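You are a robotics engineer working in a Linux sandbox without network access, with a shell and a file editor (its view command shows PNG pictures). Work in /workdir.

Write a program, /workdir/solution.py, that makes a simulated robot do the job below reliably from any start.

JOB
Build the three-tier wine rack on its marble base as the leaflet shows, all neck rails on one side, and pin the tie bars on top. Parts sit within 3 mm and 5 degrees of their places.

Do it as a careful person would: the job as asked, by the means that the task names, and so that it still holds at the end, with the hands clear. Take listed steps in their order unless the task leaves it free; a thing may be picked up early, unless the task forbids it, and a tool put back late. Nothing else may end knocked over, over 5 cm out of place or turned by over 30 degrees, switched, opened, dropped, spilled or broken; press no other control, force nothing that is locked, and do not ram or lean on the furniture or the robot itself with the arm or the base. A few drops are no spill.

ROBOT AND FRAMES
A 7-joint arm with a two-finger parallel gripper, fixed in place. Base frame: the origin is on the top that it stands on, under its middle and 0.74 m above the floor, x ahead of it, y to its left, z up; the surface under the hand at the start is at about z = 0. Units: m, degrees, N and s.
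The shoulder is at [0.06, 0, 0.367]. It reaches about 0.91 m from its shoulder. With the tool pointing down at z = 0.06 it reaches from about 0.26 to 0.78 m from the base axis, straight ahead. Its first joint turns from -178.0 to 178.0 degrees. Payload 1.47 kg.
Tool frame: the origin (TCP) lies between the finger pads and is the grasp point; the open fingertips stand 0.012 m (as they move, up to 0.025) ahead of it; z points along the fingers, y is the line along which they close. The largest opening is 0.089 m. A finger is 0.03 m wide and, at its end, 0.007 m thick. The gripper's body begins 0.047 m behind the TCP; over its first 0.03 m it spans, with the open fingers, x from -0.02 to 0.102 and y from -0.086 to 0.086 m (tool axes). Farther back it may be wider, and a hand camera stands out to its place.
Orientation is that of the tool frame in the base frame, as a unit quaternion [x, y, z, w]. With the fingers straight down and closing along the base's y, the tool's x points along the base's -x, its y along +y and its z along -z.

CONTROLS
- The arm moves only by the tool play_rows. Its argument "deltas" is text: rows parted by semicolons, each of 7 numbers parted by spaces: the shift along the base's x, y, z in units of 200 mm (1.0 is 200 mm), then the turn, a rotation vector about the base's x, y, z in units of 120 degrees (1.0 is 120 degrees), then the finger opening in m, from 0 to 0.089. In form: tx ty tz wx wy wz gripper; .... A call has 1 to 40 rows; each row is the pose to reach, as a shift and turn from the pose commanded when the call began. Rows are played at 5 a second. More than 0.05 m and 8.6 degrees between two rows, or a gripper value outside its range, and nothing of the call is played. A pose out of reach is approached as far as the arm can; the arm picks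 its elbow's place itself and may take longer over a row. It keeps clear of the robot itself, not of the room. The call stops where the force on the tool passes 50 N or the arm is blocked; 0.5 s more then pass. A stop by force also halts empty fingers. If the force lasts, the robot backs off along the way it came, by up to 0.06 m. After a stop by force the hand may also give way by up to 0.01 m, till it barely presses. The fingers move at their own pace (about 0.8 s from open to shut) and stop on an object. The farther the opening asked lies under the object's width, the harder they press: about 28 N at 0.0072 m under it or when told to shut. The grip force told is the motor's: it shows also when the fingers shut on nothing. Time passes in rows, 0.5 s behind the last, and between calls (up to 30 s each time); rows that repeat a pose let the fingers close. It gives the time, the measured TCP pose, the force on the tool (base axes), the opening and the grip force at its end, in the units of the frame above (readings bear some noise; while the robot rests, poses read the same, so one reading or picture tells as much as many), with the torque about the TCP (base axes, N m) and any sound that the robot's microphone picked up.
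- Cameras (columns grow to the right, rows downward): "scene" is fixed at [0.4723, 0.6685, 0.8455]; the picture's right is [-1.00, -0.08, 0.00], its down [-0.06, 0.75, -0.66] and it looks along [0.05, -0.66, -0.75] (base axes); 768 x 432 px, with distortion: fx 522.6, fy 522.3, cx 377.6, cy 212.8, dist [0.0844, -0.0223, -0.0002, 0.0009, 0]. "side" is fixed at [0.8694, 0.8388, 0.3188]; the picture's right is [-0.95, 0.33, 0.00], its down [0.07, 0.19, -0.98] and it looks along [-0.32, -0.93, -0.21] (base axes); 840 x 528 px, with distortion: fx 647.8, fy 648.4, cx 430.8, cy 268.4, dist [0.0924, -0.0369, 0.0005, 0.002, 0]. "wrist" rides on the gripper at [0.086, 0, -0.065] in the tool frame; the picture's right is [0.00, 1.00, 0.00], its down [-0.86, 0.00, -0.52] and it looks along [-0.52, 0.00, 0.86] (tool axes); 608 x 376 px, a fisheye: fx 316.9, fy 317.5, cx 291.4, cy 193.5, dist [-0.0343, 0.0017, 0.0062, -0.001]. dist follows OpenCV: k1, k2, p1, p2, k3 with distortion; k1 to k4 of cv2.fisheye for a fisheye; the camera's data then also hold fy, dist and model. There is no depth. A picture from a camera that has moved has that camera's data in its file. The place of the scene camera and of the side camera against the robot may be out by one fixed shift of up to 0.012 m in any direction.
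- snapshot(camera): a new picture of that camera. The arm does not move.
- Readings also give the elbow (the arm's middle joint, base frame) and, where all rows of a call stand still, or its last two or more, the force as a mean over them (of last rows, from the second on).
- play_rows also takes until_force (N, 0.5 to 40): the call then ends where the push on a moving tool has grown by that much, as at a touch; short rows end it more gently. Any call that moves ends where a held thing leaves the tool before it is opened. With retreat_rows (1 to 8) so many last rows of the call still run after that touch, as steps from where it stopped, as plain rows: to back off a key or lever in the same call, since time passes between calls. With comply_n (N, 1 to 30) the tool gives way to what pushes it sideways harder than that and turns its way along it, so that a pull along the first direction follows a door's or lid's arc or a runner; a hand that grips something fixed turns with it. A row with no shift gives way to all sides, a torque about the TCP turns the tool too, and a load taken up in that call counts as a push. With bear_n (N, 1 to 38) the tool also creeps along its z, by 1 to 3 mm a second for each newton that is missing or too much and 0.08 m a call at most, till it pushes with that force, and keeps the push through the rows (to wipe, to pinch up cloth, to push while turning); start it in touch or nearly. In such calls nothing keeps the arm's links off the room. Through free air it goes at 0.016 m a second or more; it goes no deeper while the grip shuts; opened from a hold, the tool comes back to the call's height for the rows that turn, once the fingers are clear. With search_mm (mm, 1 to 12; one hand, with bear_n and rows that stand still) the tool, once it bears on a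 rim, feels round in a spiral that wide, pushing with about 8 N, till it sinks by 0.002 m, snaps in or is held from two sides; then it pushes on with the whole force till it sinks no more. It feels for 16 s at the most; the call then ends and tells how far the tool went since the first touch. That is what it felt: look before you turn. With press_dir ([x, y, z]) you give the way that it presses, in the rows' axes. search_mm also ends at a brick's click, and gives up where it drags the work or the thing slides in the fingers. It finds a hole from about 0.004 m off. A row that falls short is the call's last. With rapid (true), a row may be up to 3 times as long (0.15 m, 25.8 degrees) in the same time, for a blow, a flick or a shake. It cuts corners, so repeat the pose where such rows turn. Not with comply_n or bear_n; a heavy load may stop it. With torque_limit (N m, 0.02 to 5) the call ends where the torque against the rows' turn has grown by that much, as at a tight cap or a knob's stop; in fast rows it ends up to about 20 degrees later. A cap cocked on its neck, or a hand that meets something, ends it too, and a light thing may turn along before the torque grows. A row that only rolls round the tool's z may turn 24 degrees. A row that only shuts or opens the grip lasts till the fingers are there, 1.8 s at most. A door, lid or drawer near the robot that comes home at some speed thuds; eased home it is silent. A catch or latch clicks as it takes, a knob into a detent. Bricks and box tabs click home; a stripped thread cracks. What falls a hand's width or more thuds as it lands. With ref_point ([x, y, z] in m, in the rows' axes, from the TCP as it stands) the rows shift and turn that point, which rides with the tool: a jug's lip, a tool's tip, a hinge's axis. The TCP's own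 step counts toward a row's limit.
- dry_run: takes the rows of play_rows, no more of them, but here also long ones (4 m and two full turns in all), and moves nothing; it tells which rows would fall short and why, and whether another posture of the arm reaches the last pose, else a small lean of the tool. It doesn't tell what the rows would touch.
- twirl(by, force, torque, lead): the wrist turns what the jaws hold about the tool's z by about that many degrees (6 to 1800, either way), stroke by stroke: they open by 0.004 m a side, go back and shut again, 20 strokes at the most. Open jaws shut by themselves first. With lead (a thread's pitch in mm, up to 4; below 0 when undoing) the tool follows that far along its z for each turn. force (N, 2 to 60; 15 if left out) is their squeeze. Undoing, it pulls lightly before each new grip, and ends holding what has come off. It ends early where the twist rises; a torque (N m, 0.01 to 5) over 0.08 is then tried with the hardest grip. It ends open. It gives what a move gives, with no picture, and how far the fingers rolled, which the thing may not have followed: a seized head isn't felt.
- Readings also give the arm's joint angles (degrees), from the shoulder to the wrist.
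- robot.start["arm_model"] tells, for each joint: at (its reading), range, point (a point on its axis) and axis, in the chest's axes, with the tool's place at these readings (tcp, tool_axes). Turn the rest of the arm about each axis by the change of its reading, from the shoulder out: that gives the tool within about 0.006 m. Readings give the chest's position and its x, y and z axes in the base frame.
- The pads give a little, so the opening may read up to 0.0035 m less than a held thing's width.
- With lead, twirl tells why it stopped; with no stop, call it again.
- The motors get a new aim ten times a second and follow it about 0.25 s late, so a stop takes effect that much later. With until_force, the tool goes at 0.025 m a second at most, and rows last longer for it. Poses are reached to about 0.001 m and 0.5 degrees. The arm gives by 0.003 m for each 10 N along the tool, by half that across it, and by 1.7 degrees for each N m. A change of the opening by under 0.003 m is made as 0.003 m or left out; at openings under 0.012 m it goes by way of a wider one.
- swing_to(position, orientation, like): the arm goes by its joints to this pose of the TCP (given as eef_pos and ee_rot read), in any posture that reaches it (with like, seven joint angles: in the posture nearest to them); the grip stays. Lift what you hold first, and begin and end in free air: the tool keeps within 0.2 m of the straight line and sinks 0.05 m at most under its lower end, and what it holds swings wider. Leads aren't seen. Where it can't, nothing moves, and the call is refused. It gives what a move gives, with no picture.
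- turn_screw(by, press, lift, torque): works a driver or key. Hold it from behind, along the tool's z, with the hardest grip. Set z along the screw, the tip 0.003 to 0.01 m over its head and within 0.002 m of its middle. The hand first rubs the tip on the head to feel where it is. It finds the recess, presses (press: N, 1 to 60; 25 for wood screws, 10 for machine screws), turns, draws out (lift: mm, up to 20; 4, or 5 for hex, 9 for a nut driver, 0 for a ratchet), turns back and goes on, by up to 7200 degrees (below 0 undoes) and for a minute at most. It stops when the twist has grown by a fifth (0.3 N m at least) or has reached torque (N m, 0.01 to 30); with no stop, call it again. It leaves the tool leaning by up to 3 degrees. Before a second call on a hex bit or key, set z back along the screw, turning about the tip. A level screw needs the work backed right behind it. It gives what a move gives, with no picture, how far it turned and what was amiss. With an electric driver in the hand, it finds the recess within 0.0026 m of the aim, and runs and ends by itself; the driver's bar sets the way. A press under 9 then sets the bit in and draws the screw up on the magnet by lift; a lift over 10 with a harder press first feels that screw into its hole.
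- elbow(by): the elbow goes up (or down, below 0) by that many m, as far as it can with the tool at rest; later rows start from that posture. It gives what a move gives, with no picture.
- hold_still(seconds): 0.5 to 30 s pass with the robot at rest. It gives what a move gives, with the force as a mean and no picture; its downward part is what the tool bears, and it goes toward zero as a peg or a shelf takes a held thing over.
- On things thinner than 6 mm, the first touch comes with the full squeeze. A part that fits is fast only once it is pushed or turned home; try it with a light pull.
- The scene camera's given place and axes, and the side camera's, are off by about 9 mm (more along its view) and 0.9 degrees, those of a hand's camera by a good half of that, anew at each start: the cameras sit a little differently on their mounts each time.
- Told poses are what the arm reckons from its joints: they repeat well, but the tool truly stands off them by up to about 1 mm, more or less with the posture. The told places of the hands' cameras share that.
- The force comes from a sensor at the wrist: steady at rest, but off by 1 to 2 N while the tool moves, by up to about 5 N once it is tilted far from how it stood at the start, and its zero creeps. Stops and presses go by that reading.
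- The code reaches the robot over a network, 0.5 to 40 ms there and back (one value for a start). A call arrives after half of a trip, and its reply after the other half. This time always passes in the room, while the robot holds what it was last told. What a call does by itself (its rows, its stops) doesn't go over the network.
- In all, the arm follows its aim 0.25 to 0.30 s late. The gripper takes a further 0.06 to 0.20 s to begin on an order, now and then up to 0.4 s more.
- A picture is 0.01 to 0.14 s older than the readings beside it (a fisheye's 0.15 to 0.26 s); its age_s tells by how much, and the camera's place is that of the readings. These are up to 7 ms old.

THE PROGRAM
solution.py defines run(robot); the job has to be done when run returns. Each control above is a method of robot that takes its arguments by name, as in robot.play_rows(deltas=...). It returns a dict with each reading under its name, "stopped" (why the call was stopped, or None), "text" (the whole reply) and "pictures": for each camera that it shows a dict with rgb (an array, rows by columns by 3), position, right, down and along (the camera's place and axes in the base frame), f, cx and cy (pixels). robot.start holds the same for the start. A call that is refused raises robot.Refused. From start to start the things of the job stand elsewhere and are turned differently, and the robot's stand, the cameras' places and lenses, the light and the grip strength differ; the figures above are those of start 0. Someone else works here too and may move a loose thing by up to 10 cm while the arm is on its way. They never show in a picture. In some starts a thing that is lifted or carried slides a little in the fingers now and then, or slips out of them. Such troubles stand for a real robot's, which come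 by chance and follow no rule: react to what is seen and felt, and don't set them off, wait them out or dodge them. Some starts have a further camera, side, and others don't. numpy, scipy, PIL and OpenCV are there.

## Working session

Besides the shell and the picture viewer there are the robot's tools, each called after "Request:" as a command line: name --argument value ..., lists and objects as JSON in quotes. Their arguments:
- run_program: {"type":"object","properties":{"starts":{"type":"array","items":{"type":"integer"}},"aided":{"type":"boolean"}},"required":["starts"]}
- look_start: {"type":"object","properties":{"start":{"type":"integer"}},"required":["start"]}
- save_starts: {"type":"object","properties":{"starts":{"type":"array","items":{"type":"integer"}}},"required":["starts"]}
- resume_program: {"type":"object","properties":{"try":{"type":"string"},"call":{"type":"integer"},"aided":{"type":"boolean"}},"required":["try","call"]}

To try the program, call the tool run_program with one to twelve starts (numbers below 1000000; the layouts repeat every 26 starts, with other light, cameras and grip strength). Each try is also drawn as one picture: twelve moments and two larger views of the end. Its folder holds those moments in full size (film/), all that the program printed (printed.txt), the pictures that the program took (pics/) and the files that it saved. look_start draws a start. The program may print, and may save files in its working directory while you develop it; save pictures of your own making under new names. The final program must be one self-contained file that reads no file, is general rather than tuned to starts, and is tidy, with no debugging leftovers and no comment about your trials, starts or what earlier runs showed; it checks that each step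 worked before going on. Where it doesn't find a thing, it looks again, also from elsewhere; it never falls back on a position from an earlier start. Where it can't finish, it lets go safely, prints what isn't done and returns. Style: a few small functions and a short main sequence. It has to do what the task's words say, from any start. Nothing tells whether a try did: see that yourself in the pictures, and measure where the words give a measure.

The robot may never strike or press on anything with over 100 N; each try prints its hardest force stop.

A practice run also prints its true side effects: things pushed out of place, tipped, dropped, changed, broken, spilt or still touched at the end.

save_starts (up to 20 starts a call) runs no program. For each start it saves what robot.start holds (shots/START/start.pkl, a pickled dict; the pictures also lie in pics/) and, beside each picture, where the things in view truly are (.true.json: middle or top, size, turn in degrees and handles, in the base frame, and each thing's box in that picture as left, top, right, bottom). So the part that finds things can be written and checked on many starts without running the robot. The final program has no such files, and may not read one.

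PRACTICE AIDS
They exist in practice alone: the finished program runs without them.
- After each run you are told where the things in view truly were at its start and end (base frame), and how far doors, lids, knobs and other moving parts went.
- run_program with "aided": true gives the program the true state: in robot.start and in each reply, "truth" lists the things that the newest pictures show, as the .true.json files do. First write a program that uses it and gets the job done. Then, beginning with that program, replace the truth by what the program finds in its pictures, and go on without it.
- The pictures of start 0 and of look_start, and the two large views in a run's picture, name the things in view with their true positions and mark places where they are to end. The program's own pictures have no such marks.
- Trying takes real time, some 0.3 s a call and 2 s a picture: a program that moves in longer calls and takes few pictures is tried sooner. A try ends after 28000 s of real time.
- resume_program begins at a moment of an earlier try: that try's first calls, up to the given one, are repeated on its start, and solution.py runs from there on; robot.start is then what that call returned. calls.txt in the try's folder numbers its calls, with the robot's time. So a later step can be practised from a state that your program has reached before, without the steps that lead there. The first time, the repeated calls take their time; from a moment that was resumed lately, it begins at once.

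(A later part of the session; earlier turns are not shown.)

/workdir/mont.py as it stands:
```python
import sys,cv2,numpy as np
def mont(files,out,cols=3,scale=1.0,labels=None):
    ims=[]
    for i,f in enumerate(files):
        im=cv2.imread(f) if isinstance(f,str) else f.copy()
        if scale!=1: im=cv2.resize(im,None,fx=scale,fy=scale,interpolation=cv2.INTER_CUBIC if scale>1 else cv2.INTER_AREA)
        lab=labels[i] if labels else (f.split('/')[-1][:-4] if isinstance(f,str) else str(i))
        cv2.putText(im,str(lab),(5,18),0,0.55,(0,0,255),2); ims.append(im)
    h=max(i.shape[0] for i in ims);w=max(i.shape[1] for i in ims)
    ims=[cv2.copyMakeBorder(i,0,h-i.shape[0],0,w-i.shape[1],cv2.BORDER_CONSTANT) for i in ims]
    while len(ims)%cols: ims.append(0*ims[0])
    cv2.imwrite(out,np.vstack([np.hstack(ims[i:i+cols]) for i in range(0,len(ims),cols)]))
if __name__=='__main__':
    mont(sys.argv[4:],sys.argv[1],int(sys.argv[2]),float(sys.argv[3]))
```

```bash
cd /workdir; cat src/e_scene.py src/f_arm.py
```

```text
# ---------------------------------------------------------------- what is where

NEEDED = {HOLDER: 1, NECK: 3, BELLY: 3, BAR: 2, POST: 8, PIN: 4}
GOOD_MATCH = {BASE: 0.55, HOLDER: 0.6, NECK: 0.72, BELLY: 0.72, BAR: 0.6, POST: 0.5, PIN: 0.45}
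MOUNT_FREEDOM = np.diag([0.01, 0.01, 0.01, 0.02, 0.02, 0.02])
ANYHOW = np.diag([0.02, 0.02, 0.01, 0.3, 0.3, 0.1])
WHOLE_TABLE = np.array([0.3, 0, 0]), 0.9
OFF_CENTRE, AWKWARD = 0.025, 1.8
STANDING = np.eye(4)


def leaflet_order():
    """The parts in the order of building, each with its pose on the base."""
    corners, parts = list(product((-102, 102), (55, -55))), []
    for z in (20, 122, 224):
        parts += [(NECK, 0, 55, z), (BELLY, 0, -55, z)] + [(POST, x, y, z + 25) for x, y in corners if z < 224]
    parts += [(BAR, x, 0, 264) for x in (-102, 102)] + [(PIN, x, y, 248.5) for x, y in corners]
    return [(kind, shift(MM * np.array(place)) @ turn(2, 90 * (kind is BAR))) for kind, *place in parts]


def resting(kind, turned):
    """The pose of a part turned like this, resting on the table with its middle over the origin."""
    thing = Thing(kind, turned)
    return shift(-thing.middle * FLAT - thing.bottom * UP) @ turned


def fallen_postures(kind):
    """The ways in which a part may lie, the steadiest first."""
    turns = {POST: [turn(1, 90)], PIN: [turn(1, 78), turn(1, 128), DOWN], BAR: [turn(0, 90)]}
    return [resting(kind, turned) for turned in turns.get(kind, [turn(0, roll) for roll in (90, 180, 45, 135)])]


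def propped_up(thing):
    """Copies of a lying thing: as it is, and with either end raised."""
    across, size = np.cross(thing.long_axis, UP), thing.kind.size.max()
    return [Thing(thing.kind, nudge(np.r_[abs(rise) / 2 * UP, rise / size * across], thing.middle) @ thing.pose)
            for rise in (0, 0.03, -0.03)]


class Scene:
    """The base, the parts of the finished rack, those of them that are built, and the things that stand loose."""

    def __init__(self, views):
        found = sightings(views, BASE, STANDING, *WHOLE_TABLE, 1, 0.006)
        if not found:
            raise Setback('the marble base is not in sight')
        self.base, self.built, self.loose = found[0], [], []
        self.rack = [Thing(kind, slot) for kind, slot in leaflet_order()]
        views[0].camera.crowd = lambda thing: [PLATE, *self.others(thing)]
        self.calibrate(views, FROM_AFAR)
        self.room = Room(views, self.base)

    def calibrate(self, views, reaches):
        """Fits the camera's mount together with all known things."""
        fit(views, [[thing] for thing in self.others()], reaches, mount_freedom=MOUNT_FREEDOM)
        self.set_base(self.base.pose)
        for view in views:
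            view.mask()

    def set_base(self, pose):
        self.base.pose = pose
        for part, (_, slot) in zip(self.rack, leaflet_order()):
            part.pose = pose @ slot

    def others(self, thing=None):
        return [other for other in (self.base, *self.built, *self.loose) if other is not thing]

    def spare(self, kind):
        return [thing for thing in self.loose if thing.kind is kind]

    def missing(self, kind):
        return NEEDED[kind] > sum(thing.kind is kind for thing in self.others())

    def near(self, thing, distance):
        """The loose parts that come this near to a thing."""
        tree = cKDTree(thing.points)
        return [other for other in self.loose if other.kind is not HOLDER and tree.query(other.points)[0].min() < distance]

    def add_built(self, new):
        self.built = [part for part in self.rack if part is new or part in self.built]

    def count_as_loose(self, part):
        self.built.remove(part)
        self.loose.append(copy(part))
        return self.loose[-1]

    def to_build(self):
        return [part for part in self.rack if part not in self.built]

    def free_sockets(self):
        places = [holder.pose @ shift(socket) for holder in self.spare(HOLDER) for socket in SOCKETS]
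        return [place for place in places if all(apart(place, thing.pose)[0] > 0.02 for thing in self.loose)]

    def is_vacant(self, thing):
        """Whether no known thing takes up the same space."""
        core = (thing.points + 3 * thing.middle) / 4
        return not any((np.abs(apply(inv(other.pose), core) - UP * other.kind.size / 2) < other.kind.size / 2)
                       .all(1).mean() > 0.5 for other in self.others())

    def take_stock(self, views, centre, half):
        """Forgets what these views contradict and searches them for whatever is not accounted for."""
        if any(is_gone(view, self.base) for view in views):
            self.follow_base(views)
        for thing in self.loose[:]:
            fit(views, [[thing]], (3, 2), ON_TABLE / 10)
            if match(views, thing, trust=1) < 0.8 * GOOD_MATCH[thing.kind]:
                self.loose.remove(thing)
        self.check_rack(views)
        for fallen, kind in product((False, True), NEEDED):
            if self.missing(kind) and not (fallen and kind is HOLDER):
                self.adopt(views, self.guesses(views, kind, fallen, centre, half), fallen)

    def follow_base(self, views):
        """Finds the base where it has been moved to, with all that stands on it."""
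        for found in sightings(views, BASE, STANDING, self.base.middle, 0.3, 1, 0.004):
            self.set_base(min((found.pose @ spin for spin in spins(BASE)), key=lambda pose: apart(pose, self.base.pose)[1]))
            fit(views, [[self.base, *self.built]], FROM_AFAR)
            self.set_base(self.base.pose)

    def check_rack(self, views):
        """Brings the list of built parts into line with what the views show."""
        for part in self.built[::-1]:
            is_on_top = part.middle[2] > self.built[-1].middle[2] - 0.01
            if is_on_top and not is_in_place(views, part, trust=3):
                self.built.remove(part)
                self.adopt(views, [locate(views, part, SLIGHTLY, FROM_AFAR)[0]], fallen=False)
                for pin in filter(part.bears, self.built[:]):
                    self.count_as_loose(pin)
        for part in self.to_build()[:4]:
            if self.missing(part.kind) and is_in_place(views, part, trust=-1):
                self.add_built(part)

    def guesses(self, views, kind, fallen, centre, half):
        """Where things of this kind may stand or lie: in sockets, on the table, the holder, the base or the top tier."""
        guesses = [Thing(kind, place) for place in self.free_sockets() if kind.is_round and not fallen]
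        top_rail = [part for part in self.built if part.kind is NECK][-1:]
        floors = [(slab, slab.top) for slab in (self.base, *self.spare(HOLDER))]
        floors += [(self.base, part.top) for part in top_rail]
        for posture in fallen_postures(kind) * fallen + [STANDING] * (fallen or kind is not POST):
            found = [thing for thing in sightings(views, kind, posture, centre, half, 40)
                     if self.room.is_at_hand(thing.middle) and not any(s.is_under(thing.middle) for s, _ in floors)]
            guesses += islice(filter(self.is_vacant, found), 8)
            for slab, z in floors * (kind is not HOLDER):
                found = sightings(views, kind, shift(z * UP) @ posture, slab.middle, 0.28, 40)
                guesses += [thing for thing in found if slab.is_under(thing.middle) and self.is_vacant(thing)][:4]
        return guesses

    def adopt(self, views, guesses, fallen):
        """Fits the guesses to the views and keeps the convincing ones, best first; fallen ones may also be propped up."""
        rated = []
        for thing in guesses:
            fit(views, [[thing]])
            rated.append((match(views, thing), thing))
            for propped in propped_up(thing) * fallen:
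                fit(views, [[propped]], (12, 8, 5, 3, 2, 2), ANYHOW)
                rated.append((match(views, propped) - 0.08 - (propped.bottom < -0.004), propped))
        for score, thing in sorted(rated, key=lambda pair: -pair[0]):
            twin = {NECK: BELLY, BELLY: NECK}.get(thing.kind)
            if score > (0.5 if fallen else GOOD_MATCH[thing.kind]) and self.missing(thing.kind) and self.is_vacant(thing):
                if not twin or score > match(views, Thing(twin, thing.pose)) - 0.08 * fallen:
                    self.loose.append(locate(views, thing, ON_TABLE)[0])

    def cost_later(self, thing, bound=AWKWARD, off_centre=OFF_CENTRE):
        """How awkward, up to a bound, the thing would be to build in as the last of its kind."""
        last = max(k for k, part in enumerate(self.rack) if part.kind is thing.kind)
        left = [other for other in self.loose if other.kind in (HOLDER, *(part.kind for part in self.rack[last + 1:]))]
        others = [self.base, *self.rack[:last], *left]
        plan = plan_move(self.room, thing, [self.rack[last].pose], others, off_centre, bound)
        return plan.cost if plan else bound

    def parking_places(self, kind, posture):
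        """Places with room all round to set a part down in this posture, the best first."""
        room, shape, rated = self.room, Thing(kind, posture).points[::5], []
        obstacles = Obstacles(room, self.others() + self.rack)
        for bearing, radius, yaw in product(range(-126, 109, 6), np.arange(0.33, 0.64, 0.05), range(0, 360, 45)):
            place = from_polar(bearing, radius, 0, yaw) @ DOWN
            points = apply(place, shape) * FLAT
            gap = min(room.read(room.clutter, points).min(), room.read(room.edge, points).min() / 3)
            if gap > 0.015:
                gap = min(gap, obstacles.distances(points).min(), obstacles.distances(points + 0.15 * UP).min() / 3, 0.05)
                rated += [(apart(place, self.base.pose)[0] + abs(radius - 0.5) - 30 * gap, place)] * int(gap > 0.015)
        return [place @ posture for _, place in sorted(rated, key=lambda pair: pair[0])[:120:3]]

    def standing_places(self, kind):
        sockets = self.free_sockets() * kind.is_round
        return sockets if kind is POST else sockets[::2] + self.parking_places(kind, STANDING)

    def can_lift(self, thing):
        around, everything = Obstacles(self.room, self.others(thing)), Obstacles(self.room, self.others())
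        return any(best_pick(thing, grip, around, everything) for _, _, grip in grips(thing.kind))

    def plan_parking(self, thing):
        """A plan that brings a thing nearer to standing upright in the open, or None.

        What cannot be righted at once goes by way of other places: a rail on its side has to stand on its end first.
        """
        kind, others = thing.kind, self.others(thing)

        def plan(start, ends):
            return plan_move(self.room, Thing(kind, start), ends, others)

        if not self.can_lift(thing):
            return None
        handy = (place for place in self.standing_places(kind) if self.cost_later(Thing(kind, place)) < AWKWARD)
        goals = list(islice(handy, 8))
        for posture in [resting(kind, turn(1, 90))] * (not kind.is_round) + fallen_postures(kind)[:2]:
            if (found := plan(thing.pose, goals)) or thing.upright:
                return found
            goals += list(islice((place for place in self.parking_places(kind, posture) if plan(place, goals)), 6))
        return plan(thing.pose, goals)

    def is_barred_by_rack(self, thing):
        without = copy(self)
        without.built = []
        if without.can_lift(thing):
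            return bool(self.built and without.plan_parking(thing))
        return bool(self.built and plan_drag(self.room, thing, without.others(thing)))


# ---------------------------------------------------------------- the arm

class Arm:
    """The robot, moved by tool poses. Its load is the thing in the jaws, and its grip the tool in that thing's frame."""

    def __init__(self, robot):
        self.robot, self.jaws, self.load, self.grip = robot, WIDE_OPEN, None, None
        self.note(robot.start)
        self.aim = self.pose
        self.camera = Camera(self.picture())

    def note(self, reading):
        self.pose = shift(reading['eef_pos'], Rotation.from_quat(reading['ee_rot']).as_matrix())
        self.opening, self.joints = reading['opening'], reading['joint angles']
        if self.load:
            self.load.pose = self.pose @ inv(self.grip)

    def row(self, pose):
        turning = Rotation.from_matrix(pose[:3, :3] @ self.aim[:3, :3].T).as_rotvec(degrees=True)
        return ' '.join(f'{value:.5f}' for value in (*(pose - self.aim)[:3, 3] / 0.2, *turning / 120, self.jaws))

    def call(self, control, aim, **arguments):
        """Runs a control that is to end at this pose and checks the load; returns why it stopped short, if it did."""
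        try:
            reading = control(**arguments)
        except self.robot.Refused as refusal:
            raise Cramped(f'a move was refused: {refusal}') from refusal
        self.note(reading)
        stop = reading['stopped'] or next((key for key in reading if key.startswith('out of reach')), '')
        self.aim = self.pose if stop else aim
        if self.load and ('left the tool' in stop or self.opening < width(self.load.kind, self.grip) - 0.006):
            dropped, self.load = self.load, None
            raise Lost(f'the {dropped.kind.name} slipped out of the fingers', dropped)
        return stop

    def play(self, poses, **guard):
        """Goes through the poses; returns whether it got to the last without the guard feeling a touch."""
        for chunk in (poses[first:first + 22] for first in range(0, len(poses), 22)):
            stop = self.call(self.robot.play_rows, chunk[-1], deltas=';'.join(map(self.row, chunk)), **guard)
            if 'as much as was asked' in stop:
                return False
            if stop:
                raise (Cramped if stop.startswith('out of reach') else Setback)(stop)
        return True

    def move(self, *poses, step=0.015, **guard):
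        """Goes straight through these corner poses and comes to rest."""
        return self.play(route([self.aim, *poses], step) + [poses[-1]] * 2, **guard)

    def set_jaws(self, opening):
        self.jaws = opening
        self.play([self.aim] * 3)

    def raise_elbow(self):
        if abs(self.joints[2]) > 25:
            self.note(self.robot.elbow(by=0.3))
            self.play([self.aim] * 2)

    @property
    def wrist_flipped(self):
        return abs(self.joints[4]) > 100 and self.joints[5] < -10

    def tool_pose(self, joints):
        model = self.robot.start['arm_model']
        pose = shift(model['tcp'], np.transpose(model['tool_axes']))
        for angle, at, axis, point in reversed(list(zip(joints, model['at'], model['axis'], model['point']))):
            pose = nudge(np.radians(angle - at) * np.r_[0, 0, 0, axis], np.array(point)) @ pose
        return shift(self.robot.start['chest position']) @ pose

    def swing(self, joints, halvings=3):
        """Goes by the joints to these angles; a way that is refused as a whole is gone in halves."""
        pose = self.tool_pose(joints)
        try:
            self.call(self.robot.swing_to, pose, position=pose[:3, 3].tolist(), like=joints.tolist(),
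                      orientation=Rotation.from_matrix(pose[:3, :3]).as_quat().tolist())
        except Cramped:
            if not halvings:
                raise
            self.swing((joints + self.joints) / 2, halvings - 1)
            self.swing(joints, halvings - 1)

    def unwind(self, pose):
        """Goes to the pose from a wrist that may be turned by half a turn, the way that the last joint allows."""
        start = polar(self.aim)
        start[3] -= 360 * round((start[3] + self.joints[6]) / 360)
        self.play(sweep(start, polar(pose)))
        self.raise_elbow()

    def picture(self):
        return self.robot.snapshot(camera='wrist')['pictures']['wrist']

    def look(self):
        """A view from where the arm rests in free air, which is also where later rows count from."""
        self.aim = self.pose
        return View(self.camera, self.picture(), self.pose, self.opening)
```

```bash
cd /workdir; cat src/g_job.py; cat src/z_dev.py; cat build.py
```

```text
# ---------------------------------------------------------------- looking round

NEAR_RING, FAR_RING = (0.40, 0.38, 12), (0.52, 0.40, 42)  # the tool's radius, height and outward lean
WRIST_RING, SHOULDER_RING = (0.46, 0.45, 45), (0.42, 0.50, -10)  # where these joints swing round with little sway
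DRAWN_IN, REACHING_OUT = (-24, 0, 135, 0, 57, 0), (-17, 0, 130, 0, 36, 0)  # joints 2 to 7, with the elbow up


def on_ring(bearing, radius, height, lean, twist=0, back=0.0):
    return from_polar(bearing, radius, height, twist) @ shift([back, 0, 0]) @ turn(1, lean)


def table_share(views, bearing, radii):
    """The share of these places along a bearing where some view shows the table."""
    places = np.array([from_polar(bearing, radius, 0, 0)[:3, 3] for radius in radii])
    pixels = [view.project(places) for view in views]
    return np.mean(np.any([v.in_sight(p) & (v.likeness('table', p) > 0.5) for v, p in zip(views, pixels)], 0))


def first_views(arm):
    """Views from high up to both sides, as far as the table goes."""
    middle = np.clip(polar(arm.pose)[0], -110, 90)
    arm.unwind(on_ring(middle, *SHOULDER_RING))
    with suppress(Cramped):
        arm.swing(np.r_[middle, DRAWN_IN], halvings=0)
    arm.move(on_ring(middle, *NEAR_RING))
    views = [arm.look()]
    for end in (118, -135):
        for bearing in np.linspace(middle, end, int(abs(end - middle) / 35) + 2)[1:]:
            if table_share(views, bearing, np.linspace(0.25, 0.55, 16)) < 0.15:
                break
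            arm.move(on_ring(bearing, *NEAR_RING), step=0.04)
            arm.raise_elbow()
            views.append(arm.look())
    return views


class Scout:
    """Takes the arm about without touching anything and keeps the scene up to date."""

    def __init__(self, arm):
        self.arm, self.scene = arm, None

    def obstacles(self):
        return Obstacles(self.scene.room, self.scene.others(self.arm.load))

    def carried(self):
        arm = self.arm
        return apply(inv(arm.grip), arm.load.kind.rings.reshape(-1, 3)) if arm.load else NO_LOAD

    def room_at(self, pose):
        return self.obstacles().clearance(pose, WIDE_OPEN, self.carried()) if strain(pose) < np.inf else 0

    def try_travel(self, pose):
        """Heads for the pose; returns whether the arm got there in a good posture."""
        arm = self.arm
        with suppress(Cramped):
            arm.play(transit(arm.aim, pose, self.obstacles(), max(arm.opening, arm.jaws), self.carried()) + [pose] * 3)
            arm.raise_elbow()
            return not arm.wrist_flipped
        return False

    def travel(self, pose):
        if not self.try_travel(pose):
            self.limber_up()
            if not self.try_travel(pose):
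                raise Cramped('the arm cannot get there')

    def limber_up(self):
        """Brings the arm back into its usual posture, high up where there is room to swing."""
        arm = self.arm
        for bearing in polar(arm.aim)[0] + np.array(sorted(range(-120, 121, 20), key=abs)):
            if min(self.room_at(on_ring(bearing, radius, 0.42, 30)) for radius in (0.46, 0.62)) > 0.07:
                self.try_travel(on_ring(bearing, *WRIST_RING if arm.wrist_flipped else SHOULDER_RING))
                joints = np.r_[bearing, REACHING_OUT]
                way = map(arm.tool_pose, np.linspace(arm.joints, joints, 30)[2:])
                if all(self.obstacles().clearance(pose, arm.opening, self.carried()) > 0.015 for pose in way):
                    with suppress(Cramped):
                        return arm.swing(joints)
        raise Cramped('the arm cannot be unwound')

    def view_from(self, poses):
        """A list with the view from the first of these poses that is free, if there is one."""
        for pose in map(at_ease, poses):
            if self.room_at(pose) > 0.03:
                self.travel(pose)
                if self.arm.jaws < WIDE_OPEN:
                    self.arm.set_jaws(WIDE_OPEN)
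                return [self.arm.look()]
        return []

    def ring_views(self, ring):
        """Views along the table's whole width at the distance that this ring looks at."""
        (radius, height, lean), room, bearings = ring, self.scene.room, np.arange(-130, 116, 5)
        places = np.array([from_polar(bearing, radius + lean / 200, 0, 0)[:3, 3] for bearing in bearings])
        bearings = bearings[room.read(room.edge, places) > 0.03]
        groups = np.array_split(bearings, len(bearings) // 7 + 1) if len(bearings) else []
        return [view for group in groups
                for view in self.view_from(on_ring(group.mean(), radius - back, height, lean) for back in (0, 0.1))]

    def close_views(self, centre):
        """Views of a place from three sides."""
        bearing, radius = polar(shift(centre))[:2]
        heights = (0.24, 0.3, 0.36, 0.42) if centre[2] < 0.18 else (0.42, 0.38)
        return [view for twist in np.array([110, 0, -110]) * np.copysign(1, polar(self.arm.aim)[3])
                for view in self.view_from(on_ring(bearing, radius, z, 10, twist, 0.05) for z in heights)]

    def survey(self):
        """Finds the base, the room and the parts."""
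        views = first_views(self.arm)
        self.scene = scene = Scene(views)
        views += self.ring_views(FAR_RING) + self.close_views(scene.base.middle)
        scene.calibrate(views, FROM_AFAR)
        if match(views, scene.base) < GOOD_MATCH[BASE]:
            raise Setback('the marble base is not seen clearly')
        scene.room = Room(views, scene.base)
        scene.take_stock(views, *WHOLE_TABLE)
        scene.calibrate(views, (3, 2, 2))
        if any(map(scene.missing, NEEDED)):
            self.search([*scene.spare(HOLDER), scene.base][0].middle)
        scene.room.account_for(scene.loose)

    def search(self, centre):
        """Looks round a place, and over the whole table if anything is still not accounted for."""
        views = self.close_views(centre)
        if views:
            self.scene.take_stock(views, centre, 0.36)
        if any(map(self.scene.missing, NEEDED)):
            self.scene.take_stock(views + self.ring_views(NEAR_RING) + self.ring_views(FAR_RING), *WHOLE_TABLE)

    def glance(self):
        """A view in which the things near the hand are still in their places."""
        view = self.arm.look()
        for thing in (self.scene.base, *self.scene.loose):
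            near = length((thing.points - self.arm.pose[:3, 3]) * FLAT).min() < 0.2
            if near and thing is not self.arm.load and is_gone(view, thing):
                raise Lost(f'the {thing.kind.name} is not where it was', thing)
        return view


# ---------------------------------------------------------------- building

FEEL_ROUND = [np.zeros(3)] * 2 + [0.0025 * turn(2, angle)[:3, 0] for angle in (0, 180, 90, 270)]
PRESS = np.array([-0.0006, 0, -0.002])  # outward, sideways, up: the arm yields outward as it presses down
PUSH = {PIN: 6}  # N; a pin that is pushed harder onto a rim swings away between the pads


class Builder(Scout):
    """Moves the parts."""
    has_room = False

    def pick(self, thing, plan):
        arm, name = self.arm, thing.kind.name
        self.travel(way_out(thing, thing.pose @ plan.grip, plan.swerve)[-1])
        arm.set_jaws(plan.opening)
        seen, score = locate([self.glance()], thing, ON_TABLE / 4, trust=1)
        if score < 0.4 or length(seen.points - thing.points).max() > 0.006:
            raise Lost(f'the {name} is not where it was', thing)
        thing.pose = seen.pose
        way = way_out(thing, thing.pose @ plan.grip, plan.swerve)
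        try:
            if arm.move(*way[::-1], step=0.005, until_force=6):
                arm.set_jaws(0)
            if abs(arm.opening - width(thing.kind, plan.grip)) > 0.003:
                arm.set_jaws(plan.opening)
                raise Lost(f'the {name} could not be gripped', thing)
            arm.load, arm.grip = thing, plan.grip
            arm.move(*way[1:])
        except Setback:
            self.scene.room.failed_poses.append(way[0])
            arm.move(*[pose for pose in way[:-1] if pose[2, 3] > arm.pose[2, 3]], way[-1])
            if not arm.load:
                raise

    def check_grip(self, view):
        """Notes it if the load has slid between the pads."""
        arm, axes = self.arm, self.arm.pose[:3, :3]
        seen, score = locate([view], arm.load, SLIGHTLY, FROM_AFAR)
        if score > 0.42 and length((seen.points - arm.load.points) @ axes[:, ::2]).mean() > 0.0025:
            between_pads = np.kron(np.eye(2), axes) * [0.01, 0.001, 0.01, 0, 0.1, 0]
            arm.load.pose = locate([view], arm.load, between_pads, FROM_AFAR)[0].pose
            arm.grip = inv(arm.load.pose) @ arm.pose

    def sight_goal(self, view, support, goal):
        """The goal as its support stands in the view, drawn a little toward the ideal so that the rack stays plumb."""
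        seen = measure([view], support, ON_TABLE / 20) @ goal if support else goal
        return shift(np.clip((goal - seen)[:3, 3] / 2, -0.0007, 0.0007)) @ seen

    def thread(self, bar, seat):
        """Feeds the pin's tip into the hole of the loose bar and draws both to above the seat; returns whether it went in."""
        arm, mouth = self.arm, (seat @ inv(self.arm.grip))[:3, 3] * FLAT + bar.top * UP
        arm.move(shift(-0.025 * FLAT * seat[:3, 0]) @ arm.aim)
        hole = find_hole(arm.look(), mouth)
        if hole is None:
            raise Lost('the hole of the tie bar is not over that of the rail', bar)
        above, within = (shift(hole - mouth + height * UP) @ seat for height in (0.036, 0.021))
        arm.move(shift(0.005 * UP) @ above, above)
        return arm.move(within, shift(0.02 * UP) @ seat, step=0.0008, until_force=PUSH[PIN])

    def place(self, goal, support):
        """Seats the load at the goal, on these things or else on the table, and lets go."""
        arm, kind = self.arm, self.arm.load.kind
        goal = best_place(kind, goal, arm.grip, self.obstacles())[1]
        if goal is None:
            raise Setback(f'the {kind.name} cannot be set down as it is held')
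        self.travel(shift(HOVER * UP) @ goal @ arm.grip)
        bar = next((part for part in support if part.kind is BAR and part.bears(Thing(kind, goal))), None)
        for offset in FEEL_ROUND:
            view = self.glance()
            self.check_grip(view)
            seat = shift(offset) @ self.sight_goal(view, support, goal) @ arm.grip
            if self.thread(bar, seat) if bar else arm.move(shift(0.034 * UP) @ seat):
                pressed = shift(apply(turn(2, polar(seat)[0]), PRESS)) @ seat
                arm.move(seat, pressed, step=0.002, until_force=PUSH.get(kind, 15))
            if arm.pose[2, 3] < seat[2, 3] + (0.0055 if support else 0.02):
                return self.let_go()
            arm.move(shift(HOVER * UP) @ seat)
        raise Lost(f'the {kind.name} does not go home', Thing(kind, goal))

    def let_go(self):
        arm, thing = self.arm, self.arm.load
        arm.move(arm.pose)
        arm.load = None
        arm.set_jaws(width(thing.kind, arm.grip) + RELEASE)
        rise = thing.top + 0.01 - arm_balls(arm.pose, arm.opening)[:, 2].min()
        arm.move(shift(min(rise, HOVER) * UP) @ arm.aim)

    def set_down(self, place):
        """Leaves the load at a place on the table or in the holder."""
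        thing, in_holder = self.arm.load, any(apart(place, socket)[0] < MM for socket in self.scene.free_sockets())
        self.place(place, self.scene.spare(HOLDER) if in_holder else [])
        thing.pose = place

    def free_hand(self):
        """Sets the load down at a good place, or else on whatever lies below it."""
        arm, kind, obstacles = self.arm, self.arm.load.kind, self.obstacles()
        places = self.scene.standing_places(kind) + self.scene.parking_places(kind, fallen_postures(kind)[0])
        for place in islice((place for place in places if best_place(kind, place, arm.grip, obstacles)[0] < np.inf), 3):
            with suppress(Setback):
                self.set_down(place)
            if not arm.load:
                return
        arm.move(shift(-arm.pose[2, 3] * UP) @ arm.aim, step=0.003, until_force=4)
        self.let_go()

    def park(self, thing):
        """Brings a thing to where it is easier to take; returns whether there was a way."""
        plan = self.scene.plan_parking(thing)
        if plan:
            self.pick(thing, plan)
            self.set_down(plan.goal)
        return bool(plan)

    def drag(self, thing):
        """Draws a thing that the jaws cannot get round toward the open; returns whether there was a way."""
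        arm, stroke = self.arm, plan_drag(self.scene.room, thing, self.scene.others(thing))
        if stroke:
            start, end = stroke
            self.scene.room.failed_poses.append(start)
            arm.set_jaws(0)
            self.travel(shift(HOVER * UP) @ start)
            if arm.move(shift(0.004 * UP) @ start, step=0.004, until_force=6):
                arm.play([start] * 3 + route(stroke, 0.0025), bear_n=4, press_dir=[0, 0, -1], until_force=15)
            arm.aim = arm.pose
            arm.move(shift(HOVER * UP) @ arm.pose)
            self.scene.loose.remove(thing)
            self.search(end[:3, 3] * FLAT)
        return bool(stroke)

    def disentangle(self, things):
        """Parks one of these things or else a neighbour that is in their way; returns whether there was a way."""
        neighbours = [other for thing in things for other in self.scene.near(thing, 0.03)]
        return any(map(self.park, dict.fromkeys([*things, *neighbours])))

    def take_down(self):
        """Takes the last part off the rack again; returns whether there was a way."""
        return self.park(self.scene.count_as_loose(self.scene.built[-1]))

    def make_room(self):
        """Rights the parts that have fallen and moves away those that the finished tiers would hem in."""
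        scene, strokes_left = self.scene, 6
        for _ in range(40):
            parts = sorted((thing for thing in scene.loose if thing.kind is not HOLDER), key=lambda t: -t.middle[2])
            awkward = [thing for thing in parts if scene.cost_later(thing) >= AWKWARD]
            if self.disentangle(awkward):
                continue
            stranded = [thing for thing in awkward if scene.cost_later(thing, np.inf, np.inf) == np.inf]
            if strokes_left and any(map(self.drag, stranded)):
                strokes_left -= 1
            elif any(map(scene.is_barred_by_rack, stranded)) and self.take_down():
                strokes_left += 1
            else:
                break
        self.has_room = True

    def fetch(self, part):
        """Takes up a thing to serve as this part, first of all one that is or would be in the rack's way."""
        scene = self.scene
        for _ in range(6):
            things = scene.near(part, 0.01) or scene.spare(part.kind)
            plans = {thing: plan_move(scene.room, thing, [part.pose], scene.others(thing), OFF_CENTRE)
                     for thing in things if thing.kind is part.kind}
            if any(plans.values()):
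                thing = min(filter(plans.get, plans), key=lambda t: plans[t].cost - 0.9 * scene.cost_later(t))
                return self.pick(thing, plans[thing])
            if not self.disentangle(things):
                break
        raise Setback(f'there is no {part.kind.name} that can be taken')

    def add_part(self):
        """Builds in the next part and looks whether it sits in its place."""
        scene = self.scene
        if len(scene.built) >= 2 and not self.has_room:
            self.make_room()
        for part in scene.to_build()[:1]:
            self.fetch(part)
            thing = self.arm.load
            self.place(part.pose, [scene.base, *scene.built])
            scene.loose.remove(thing)
            scene.add_built(part)
            if not is_in_place([self.arm.look()], part):
                raise Lost(f'the {part.kind.name} is not seen in its place', part)

    def inspect(self):
        """Looks the whole rack over from above, which leaves the hand clear of it."""
        self.scene.check_rack(self.close_views(self.scene.base.middle + 0.25 * UP))

    def recover(self, trouble):
        """Empties the hand and finds out how things stand after a setback."""
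        lost = trouble.thing if isinstance(trouble, Lost) else self.scene.base
        self.scene.loose, self.has_room = [thing for thing in self.scene.loose if thing is not lost], False
        if isinstance(trouble, Cramped):
            self.limber_up()
        if self.arm.load:
            self.free_hand()
        self.search(lost.middle)

    def persist(self, step):
        """Does a step, and tries it afresh after a setback."""
        trouble = None
        for _ in range(16):
            try:
                if trouble and self.scene:
                    self.recover(trouble)
                return step()
            except Setback as setback:
                trouble = setback
                print(f'Setback: {trouble}.')
        raise Stuck(str(trouble))


def run(robot):
    builder = Builder(Arm(robot))
    try:
        builder.persist(builder.survey)
        for _ in range(3):
            for _ in builder.scene.to_build():
                builder.persist(builder.add_part)
            builder.persist(builder.inspect)
            if not builder.scene.to_build():
                print('The wine rack is built and pinned.')
                return
        raise Stuck('parts do not stay in their places')
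    except Stuck as reason:
        with suppress(Setback):
            if builder.arm.load:
                builder.free_hand()
        left = [part.kind.name for part in builder.scene.to_build()] if builder.scene else ['everything']
        print(f'Not done, because {reason}. Still to be fitted: {", ".join(left)}.')




# ================================================================ development harness
import pickle as _pickle, time as _time, traceback as _tb, builtins as _bi
_S = dict(n=0, clock=0, builder=None, depth=0, views=[], last=None)
_LOG, _TXT = [], []
def _say(*a): _TXT.append('%4d %6.1f ' % (_S['n'], _S['clock']) + ' '.join(str(x) for x in a))
def print(*a): _say('PRINT', *a)
def _mm(v): return '(' + ' '.join('%.1f' % x for x in np.asarray(v) * 1000) + ')'
def _state():
    b = _S['builder']; sc = getattr(b, 'scene', None)
    if sc is None: return []
    return [(t.kind.name, t.pose.copy(), 'held' if t is b.arm.load else 'loose' if t in sc.loose else 'built') for t in sc.others()]
class _Robot:
    def __init__(s, robot): s.r, s.start, s.Refused = robot, robot.start, robot.Refused
    def __getattr__(s, name):
        def call(**kw):
            _S['n'] += 1
            if _S['n'] > 1400: raise RuntimeError('too many calls')
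            r = getattr(s.r, name)(**kw)
            if name != 'snapshot':
                _S['clock'], _S['last'] = r['clock'], r
                d = {k: v for k, v in r.items() if k not in ('text', 'pictures', 'truth', 'chest axes', 'chest position')}
                _LOG.append(('call', _S['n'], name, kw, d))
                short = [k for k in r if k.startswith('out of reach')] if name != 'elbow' else []
                if r['stopped'] or short or r.get('heard') or kw.get('until_force', 0) > 6:
                    _say('  ', name, kw.get('until_force', ''), (r['stopped'] or '')[:30], short or '', r.get('heard', ''), _mm(r['eef_pos']), 'F', r['contact_force'], 'T', r['torque'], 'g', r['opening'], r['joint angles'] if short else '')
            return r
        return call
def _wrap(owner, name, before=None, after=None):
    old = getattr(owner, name) if owner else globals()[name]
    def new(*a, **k):
        memo = before(*a, **k) if before else None
        out = old(*a, **k)
        if after: after(memo, out, *a, **k)
        return out
    setattr(owner, name, new) if owner else globals().__setitem__(name, new)
def _pic(memo, p, arm):
    q = {k: v for k, v in p.items() if k != 'rgb'}
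    q['jpg'] = cv2.imencode('.jpg', p['rgb'][..., ::-1], [cv2.IMWRITE_JPEG_QUALITY, 93, cv2.IMWRITE_JPEG_SAMPLING_FACTOR, cv2.IMWRITE_JPEG_SAMPLING_FACTOR_444])[1].tobytes()
    _LOG.append(('pic', _S['n'], q, arm.pose.copy(), arm.opening, arm.camera.mount.copy() if hasattr(arm, 'camera') else np.eye(4), _state()))
_wrap(Arm, 'picture', None, _pic)
_match = match
def _fit0(views, groups, *a, **k):
    if len(views) == 1: return groups[0][0].pose.copy(), groups[0][0].middle, _match(views, groups[0][0])
def _fit1(memo, out, views, groups, *a, **k):
    if memo:
        t = groups[0][0]; R = views[0].tool[:3, :3]
        _say('   fit', t.kind.name, 'HELD' if t is _S['builder'].arm.load else '', _mm((t.middle - memo[1]) @ R), np.round(Rotation.from_matrix(t.pose[:3, :3] @ memo[0][:3, :3].T).as_rotvec(degrees=True) @ R, 1), 'm %.2f>%.2f' % (memo[2], _match(views, t)))
_wrap(None, 'fit', _fit0, _fit1)
_wrap(Scout, '__init__', lambda s, *a: _S.update(builder=s))
def _plan(p): return 'cost %.2f pitch %d tip %s open %.3f aside %s' % (p.cost, np.degrees(np.arccos(np.clip(-p.grip[2, 2], -1, 1))).round(), _mm(apply(p.grip, UP * FINGERTIP)), p.opening, [_mm(x) for x in p.swerve[-1:]])
_wrap(Builder, 'pick', lambda s, t, p: _say(' pick', t.kind.name, _mm(t.middle), 'up %.2f' % t.pose[2, 2], _plan(p), 'az %d r %.2f z %.2f tw %d' % tuple(polar(t.pose @ p.grip)[:4])))
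_wrap(Builder, 'place', lambda s, *a: _say(' place'))
_wrap(Builder, 'park', lambda s, t: _say(' PARK', t.kind.name, _mm(t.middle)))
_wrap(Builder, 'fetch', lambda s, p: _say('INSTALL', s.scene.rack.index(p), p.kind.name, 'cpu %d' % _time.process_time()))
_wrap(Builder, 'let_go', lambda s: _say('   let go; on base', _mm(apply(inv(s.scene.base.pose), s.arm.load.middle)), 'gave', _mm((s.arm.pose - s.arm.aim)[:3, 3] @ s.arm.pose[:3, :3])))
_wrap(Scene, 'take_stock', lambda *a: _time.process_time(), lambda t, o, s, v, *a: _say(' stock', len(v), 'views; missing', [k.name for k in NEEDED if s.missing(k)], 'fallen', [(x.kind.name, _mm(x.middle)) for x in s.loose if not x.upright], '%.0fs' % (_time.process_time() - t)))
_wrap(Scene, 'calibrate', None, lambda m, o, s, v, *a: _say(' mount', _mm(v[0].camera.mount[:3, 3]), np.round(Rotation.from_matrix(v[0].camera.mount[:3, :3]).as_rotvec(degrees=True), 2), 'base', _mm(s.base.middle), 'm %.2f' % _match(v, s.base)))
_wrap(Scout, 'limber_up', lambda s: _say(' LIMBER', s.arm.joints), lambda m, o, s: _say('   now', s.arm.joints))
_wrap(Builder, 'check_grip', lambda s, v: s.arm.grip, lambda m, o, s, v: m is s.arm.grip or _say(' SLIDE', _mm((inv(s.arm.grip) @ m)[:3, 3]), '%.1f deg' % apart(m, s.arm.grip)[1]))
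_wrap(Builder, 'free_hand', lambda s: s.arm.load and _say(' FREE HAND'))
_wrap(Scene, 'check_rack', lambda s, v: len(s.built), lambda m, o, s, v: m == len(s.built) or _say(' RACK', m, '->', [s.rack.index(p) for p in s.built]))
_wrap(None, 'plan_drag', None, lambda m, o, r, t, *a: _say(' DRAG', t.kind.name, _mm(t.middle), o and (_mm((o[1] - o[0])[:3, 3]), np.round(polar(o[0]), 2).tolist())))
_wrap(Builder, 'take_down', lambda s: _say(' PRINT take down', len(s.scene.built)))
_STRESS = {}
def _drop(s, goal, support):
    rng = _S.setdefault('rng', np.random.default_rng(int(abs(s.scene.base.middle[0]) * 1e7)))
    thing, arm = s.arm.load, s.arm
    if _S.get('drops', 0) < _STRESS.get('most', 0) and rng.random() < _STRESS.get(thing.kind.name, 0):
        _S['drops'] = _S.get('drops', 0) + 1
        end = shift(HOVER * UP) @ best_place(thing.kind, goal, arm.grip, s.obstacles())[1] @ arm.grip
        rows = transit(arm.aim, end, s.obstacles(), arm.opening, s.carried())
        rows = rows[:max(1, int(len(rows) * rng.uniform(*_STRESS.get('share', (0.1, 0.9)))))]
        arm.play(rows + rows[-1:])
        _say(' TESTDROP', thing.kind.name, 'b', _mm(apply(inv(s.scene.base.pose), thing.middle)))
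        arm.jaws = arm.opening + 0.006
        try: arm.play([shift(rng.normal(0, 0.004, 3) * FLAT + 0.005 * UP) @ arm.aim] * 2); arm.set_jaws(0)
        finally: arm.jaws = 0
_wrap(Builder, 'place', _drop)
_wrap(None, 'find_hole', None, lambda m, o, v, p: _say('   hole', o is not None and _mm(o - p)))
def _skew(s, bar, seat):
    if _STRESS.get('skew') and not _S.get('skewed') and len(s.scene.built) == 17 + 2 * (int(abs(s.scene.base.middle[0]) * 1e7) % 2):
        _S['skewed'] = 1; arm = s.arm; back = arm.aim
        d = s.scene.base.pose[:3, 0] * np.random.default_rng(int(abs(s.scene.base.middle[1]) * 1e7)).choice([-0.02, -0.014, -0.007, 0.007, 0.014, 0.02])
        _say(' TESTDROP skew', _mm(d))
        arm.move(shift(0.036 * UP) @ seat)
        if arm.move(shift(0.021 * UP) @ seat, step=0.0008, until_force=6):
            arm.move(shift(0.021 * UP + d) @ seat, shift(0.04 * UP + d) @ seat, step=0.002)
        arm.move(back)
_wrap(Builder, 'thread', _skew)
_run = run
def run(robot):
    try:
        _run(_Robot(robot))
    except Exception:
        _say('PRINT CRASH', _tb.format_exc()[-700:])
    sc = getattr(_S['builder'], 'scene', None)
    room = sc and {k: v.pose if isinstance(v, Thing) else np.float16(v) for k, v in vars(sc.room).items()}
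    _pickle.dump(dict(log=_LOG, room=room, end=_state()), open('log.pkl', 'wb'))
    open('trace.txt', 'w').write('\n'.join(_TXT) + '\n')
    _bi.print('built', sc and len(sc.built), 'calls', _S['n'], 'setbacks', sum('Setback' in t for t in _TXT), 'CRASH' * any('CRASH' in t for t in _TXT))
import sys,glob
fs=sorted(glob.glob('src/[a-y]_*.py'))+(['src/z_dev.py'] if 'final' not in sys.argv else [])
s=''.join(open(f).read() for f in fs)
if 'final' not in sys.argv and len(sys.argv)>1: s=s.replace('_STRESS = {}','_STRESS = '+sys.argv[1])
open('solution.py','w').write(s); compile(s,'solution.py','exec'); print(len(s.splitlines()),'lines')
```

```bash
cd /workdir; cat dev.py; cat common.py | head -70; cat pins.py; cat ev.py; cat dry.py; ls runs | tail -15
```

```text
import glob
exec(''.join(open(f).read() for f in sorted(glob.glob('/workdir/src/[a-y]_*.py'))+['/workdir/common.py']))
STAND=[PLATE,PEDESTAL]; Room.failed_poses=()
KINDS={k.name:k for k in (BASE,HOLDER,NECK,BELLY,BAR,POST,PIN)}
class Run:
    def __init__(s,name):
        s.dir=sorted(glob.glob(f'/workdir/runs/*start{name}/log.pkl'))[-1][:-8] if isinstance(name,int) else '/workdir/runs/'+name
        s.d=pickle.load(open(s.dir+'/log.pkl','rb')); s.pics={e[1]:e for e in s.d['log'] if e[0]=='pic'}; s.calls={e[1]:e for e in s.d['log'] if e[0]=='call'}
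        s.cam=Camera(s.picture(min(s.pics))); s.cam.mount=s.pics[max(s.pics)][5]
        s.first=next((n for n in s.pics if len(s.pics[n][6])>1),None)
    def picture(s,n):
        p=dict(s.pics[n][2]); p['rgb']=cv2.imdecode(np.frombuffer(p['jpg'],np.uint8),1)[...,::-1]; return p
    def near(s,n): return min(s.pics,key=lambda k:abs(k-n))
    def view(s,n):
        e=s.pics[n]; v=View(s.cam,s.picture(n),e[3],e[4]); v.crowd=[Thing(KINDS[k],p.copy()) for k,p,r in e[6]]
        v.held=next((t for t,x in zip(v.crowd,e[6]) if x[2]=='held'),None); v.n=n; return v
    def use(s,v): s.cam.crowd=lambda t:[o for o in v.crowd if o is not t]; return v
    def views(s,a,b): return [s.view(n) for n in s.pics if a<=n<=b]
    def scene(s,n=None):
        st=s.d['end'] if n is None else s.pics[s.near(n)][6]; sc=Scene.__new__(Scene); T=[(Thing(KINDS[k],p.copy()),r) for k,p,r in st]
        sc.base=T[0][0]; sc.rack=[Thing(k,p) for k,p in leaflet_order()]; sc.set_base(sc.base.pose)
        sc.built=[min(sc.rack,key=lambda p:length(p.middle-t.middle)) for t,r in T[1:] if r=='built']; sc.loose=[t for t,r in T[1:] if r!='built']
        sc.room=Room.__new__(Room); vars(sc.room).update({k:Thing(dict(leaflet=LEAFLET,wall=WALL,sill=SILL)[k],v) if v.shape==(4,4) else np.float32(v) for k,v in s.d['room'].items()}); s.cam.crowd=lambda t:[PLATE,*sc.others(t)]
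        if not hasattr(sc.room,'sill') and isinstance(getattr(sc.room,'wall',0),Thing): sc.room.wall.pose=sc.room.wall.pose@shift([-0.5,0,0])@turn(1,6)@shift([0.51,0,0]); sc.room.sill=Thing(SILL,shift(0.347*UP)@sc.room.wall.pose)
        return sc
    def show(s,ns,out='v/a.png',cols=3,scale=1,marks=True):
        ns=[s.near(n) for n in ns]; V=[s.view(n) for n in ns]; mont([draw(s.use(v),v.crowd if marks else [],scale) for v in V],out,cols,labels=ns)
import pickle,sys,time,glob
from mont import mont
KN={k.name:k for k in (BASE,NECK,BELLY,BAR)}; KN['rack post']=POST
def truth(L):
    T=[]
    for t,r in L:
        for x in r.get('truth',[]):
            th=Thing(KN[x['name']],shift([*x['centre'][:2],x['foot_top_z'][0]])@turn(2,x['yaw']))
            if not any(o.kind is th.kind and apart(o.pose,th.pose)[0]<0.01 for o in T): T.append(th)
    return T
def draw(v,things,scale=1.5,reach=3):
    im=cv2.resize(np.uint8(np.clip(v.rgb[...,::-1],0,255)),None,fx=scale,fy=scale,interpolation=cv2.INTER_CUBIC)
    for th in things:
        e,n,P=outline(v,th); o=edges(v,th,reach)[2]
        for a,b in zip(e,o):
            x,y=np.int32((a+.5)*scale); im[y:y+1+(scale>2),x:x+1+(scale>2)]=(0,255,0) if abs(b)<1 else (0,0,255)
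    return im
M=np.diag([0.01]*3+[0.02]*3)
def load(run,tags=None):
    L=pickle.load(open(f'runs/{run}/log.pkl','rb')); V=[]; cam=None
    for t,r in L:
        if 'eef_pos' in r: tool=shift(r['eef_pos'],Rotation.from_quat(r['ee_rot']).as_matrix()); g=r['opening']
        elif 'wrist' in r['pictures'] and (tags is None or t in tags):
            cam=cam or Camera(r['pictures']['wrist'])
            try: V.append(View(cam,r['pictures']['wrist'],tool,g))
            except UnboundLocalError: pass
    return L,cam,V
def mstr(m): return '%s %s'%(np.round(m[:3,3]*1000,2),np.round(np.degrees(Rotation.from_matrix(m[:3,:3]).as_rotvec()),2))
def crop(v,things,at,half=45,scale=4):
    im=draw(v,things,scale); c=np.int32(v.project(at)*scale); h=half*scale
    im=cv2.copyMakeBorder(im,h,h,h,h,cv2.BORDER_CONSTANT); c=np.clip(c,0,[607*scale,375*scale])
    return im[c[1]:c[1]+2*h,c[0]:c[0]+2*h].copy()
def plan_view(scene,extra=(),res=0.003):
    R=scene.room; Y,X=np.meshgrid(np.arange(0.9,-0.9,-res),np.arange(1.15,-0.35,-res)); P=np.dstack([X,Y])
    im=np.zeros(X.shape+(3,),np.uint8); im[R.read(R.edge,P)>0]=(120,90,60); im[apply(inv(R.wall.pose),np.dstack([P,0*X]))[...,0]>-0.5]=(150,150,150)
    px=lambda p:np.stack([(0.9-p[...,1])/res,(1.15-p[...,0])/res],-1)
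    col={LEAFLET:(255,255,255),BASE:(230,230,230),HOLDER:(130,200,220),NECK:(0,220,0),BELLY:(0,140,255),BAR:(40,40,200),POST:(0,0,0),PIN:(0,255,255)}
    cv2.rectangle(im,np.int32(px(np.array([0.137,0.217]))),np.int32(px(np.array([-0.25,-0.132]))),(60,60,60),-1)
    for t in [R.leaflet]+scene.others()+list(extra): im[paint(np.zeros(X.shape,np.uint8),px(apply(t.pose,t.kind.rings)))>0]=col[t.kind] if t not in extra else (255,0,255)
    return im
def why(sc,pose,opening,things=None):
    b=arm_balls(pose,opening); out=[(round(float((b[:,2]+0.001-b[:,3]).min()),4),'table',int((b[:,2]-b[:,3]).argmin()))]
    for t in [*STAND,sc.room.wall,sc.room.sill,sc.room.leaflet,*(things or sc.others())]:
        l=np.abs((b[:,:3]-t.middle)@t.pose[:3,:3]); h=t.kind.size/2
        d=np.hypot(np.maximum(length(l[:,:2])-h[0],0),np.maximum(l[:,2]-h[2],0)) if t.kind.is_round else length(np.maximum(l-h,0)); d=d-b[:,3]
        out.append((round(float(d.min()),4),t.kind.name,int(d.argmin())))
    return sorted(out)[:2]
def diag(sc,t):
    from collections import Counter
    others=sc.others(t); around,ev=Obstacles(sc.room,others),Obstacles(sc.room,others+[t]); C=Counter(); best=(-1,)
    for cost,d,g in grips(t.kind):
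        ok=False
        for like in (s@g for s in spins(t.kind)):
            pose=t.pose@like
            if strain(pose)==np.inf: C['strain']+=1; continue
            op=width(t.kind,g)+0.01; c=ev.clearance(pose,op); best=max(best,(round(c,4),np.round(polar(pose),2).tolist()))
            if c<0.0018: C['clear '+why(sc,pose,op)[0][1]]+=1; continue
            ok=True
        if ok: C['pick' if best_pick(t,g,around,ev) else 'way']+=1
    print(t.kind.name,np.round(t.middle,3),dict(C),best)
from dev import *
P=pickle.load(open('pins.pkl','rb'))
def pview(p,key='e'):
    e=p[key]; cam=Camera.__new__(Camera); cam.table=p['table']; cam.mount=e[5]
    pic=dict(e[2]); pic['rgb']=cv2.imdecode(np.frombuffer(pic['jpg'],np.uint8),1)[...,::-1]
    v=View(cam,pic,e[3],e[4]); v.crowd=[Thing(KINDS[k],q.copy()) for k,q,r in e[6]]
    v.held=next((t for t,x in zip(v.crowd,e[6]) if x[2]=='held'),None); cam.crowd=lambda t:[o for o in v.crowd if o is not t]; return v
def miss(p): return p['end']['eef_pos'][2]>p['pre']['eef_pos'][2]-0.025
def tag(p): return p['name'][9:]+':'+str(p['n'])+('M' if miss(p) else '')
import sys,glob,re
for a in sys.argv[1:]:
    s,*rg=a.split(':'); lo,hi=map(int,rg) if rg else (0,9999)
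    f=sorted(glob.glob(f'runs/*start{s}/trace.txt'))[-1]; out=[]; L=open(f).read().split('\n')
    for i,l in enumerate(L):
        if not re.search(r'PRINT|TESTDROP|stock|PARK|DRAG|LIMBER|SLIDE|FREE|RACK',l) or not l[:4].strip().isdigit(): continue
        n=int(l[:4]); t=l[12:].strip()
        if not lo<=n<=hi or (n<45 and 'stock' in t and 'missing [] fallen []' in t): continue
        if t.startswith('PARK') and ' pick' not in L[i+1]: continue
        t=re.sub(r'\.\d+','',t).replace("'",'')
        for x,y in [('PRINT Setback: the','!'),('PRINT ',''),(' out of the fingers',''),(' rail',''),('tie ',''),('missing [] ',''),('fallen []',''),(' views;',''),('is not where it was','gone'),('could not be gripped','nogrip'),('TESTDROP','DROP'),('fallen ','')]: t=t.replace(x,y)
        t=re.sub(r' \d+s$','',t); t=re.sub(r', \[-?\d+, .*\]\)',')',t) if 'DRAG' in t else t
        out.append('%d %s'%(n,t[:150]))
    print('==',s); print(' | '.join(out))
from dev import *
class FakeArm:
    load=None; grip=None; jaws=opening=WIDE_OPEN
class Dry(Builder):
    def travel(s,pose):
        a=s.arm; rows=transit(a.aim,pose,s.obstacles(),a.opening,s.carried()); ob=s.obstacles()
        g=min(ob.clearance(x,a.opening,s.carried()) for x in rows)
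        if g<0.004: s.out.append('gap%.0f'%(g*1000))
        a.aim=a.pose=pose
    def pick(s,thing,plan):
        a=s.arm; s.travel(way_out(thing,thing.pose@plan.grip,plan.swerve)[-1]); a.load,a.grip=thing,plan.grip; a.opening=width(thing.kind,plan.grip); thing.pose=a.pose@inv(a.grip)
        if plan.cost>1.5: s.out.append('%s%.1f'%(thing.kind.name[:2],plan.cost))
    def place(s,goal,support):
        a=s.arm; goal=best_place(a.load.kind,goal,a.grip,s.obstacles())[1]; s.travel(shift(HOVER*UP)@goal@a.grip); t=a.load; t.pose=goal; a.load=None; a.opening+=RELEASE
        P=goal@a.grip; rise=t.points[:,2].max()+0.01-arm_balls(P,a.opening)[:,2].min(); a.aim=a.pose=shift(min(rise,HOVER)*UP)@P
    def set_down(s,place): s.out.append('P(%s@%d)'%(s.arm.load.kind.name[:2],len(s.scene.built))); Builder.set_down(s,place)
    def drag(s,t):
        st=plan_drag(s.scene.room,t,s.scene.others(t))
        if st:
            s.arm.opening=0; s.travel(shift(HOVER*UP)@st[0]); d=(st[1]-st[0])[:3,3]; ax=t.long_axis*FLAT; low=arm_balls(st[0],0)[:,2].min()<t.points[:,2].min()+0.006
            t.pose=shift(0.6*d if low else 0.23*d+0.77*ax*(ax@d) if t.kind.is_round else d)@t.pose; s.arm.aim=s.arm.pose=shift(HOVER*UP)@st[1]; s.out.append('rake' if low else 'drag')
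        return bool(st)
def dry(sc):
    import dev; dev.is_in_place=lambda *a,**k:True
    a=FakeArm(); a.aim=a.pose=on_ring(0,*NEAR_RING); a.look=lambda:None; b=Dry(a); b.scene=sc; b.out=[]; t0=time.time()
    try:
        for _ in sc.to_build(): b.add_part()
    except Setback as e: b.out.append('FAIL %d %s'%(len(sc.built),e))
    return ' '.join(b.out)+' %.0fs'%(time.time()-t0)
def first_scene(s):
    r=Run(s); sc=r.scene(r.first)
    if s<216: sc.room=Room(r.views(2,r.first-1),sc.base)
    return sc
if __name__=='__main__':
    for s in map(int,sys.argv[1:]): print(s,s%26,dry(first_scene(s)),flush=True)
024_start296
025_start296
026_start0
027_start298
027_start299
027_start300
027_start301
027_start302
027_start303
027_start304
027_start305
027_start306
027_start307
027_start308
027_start309
```

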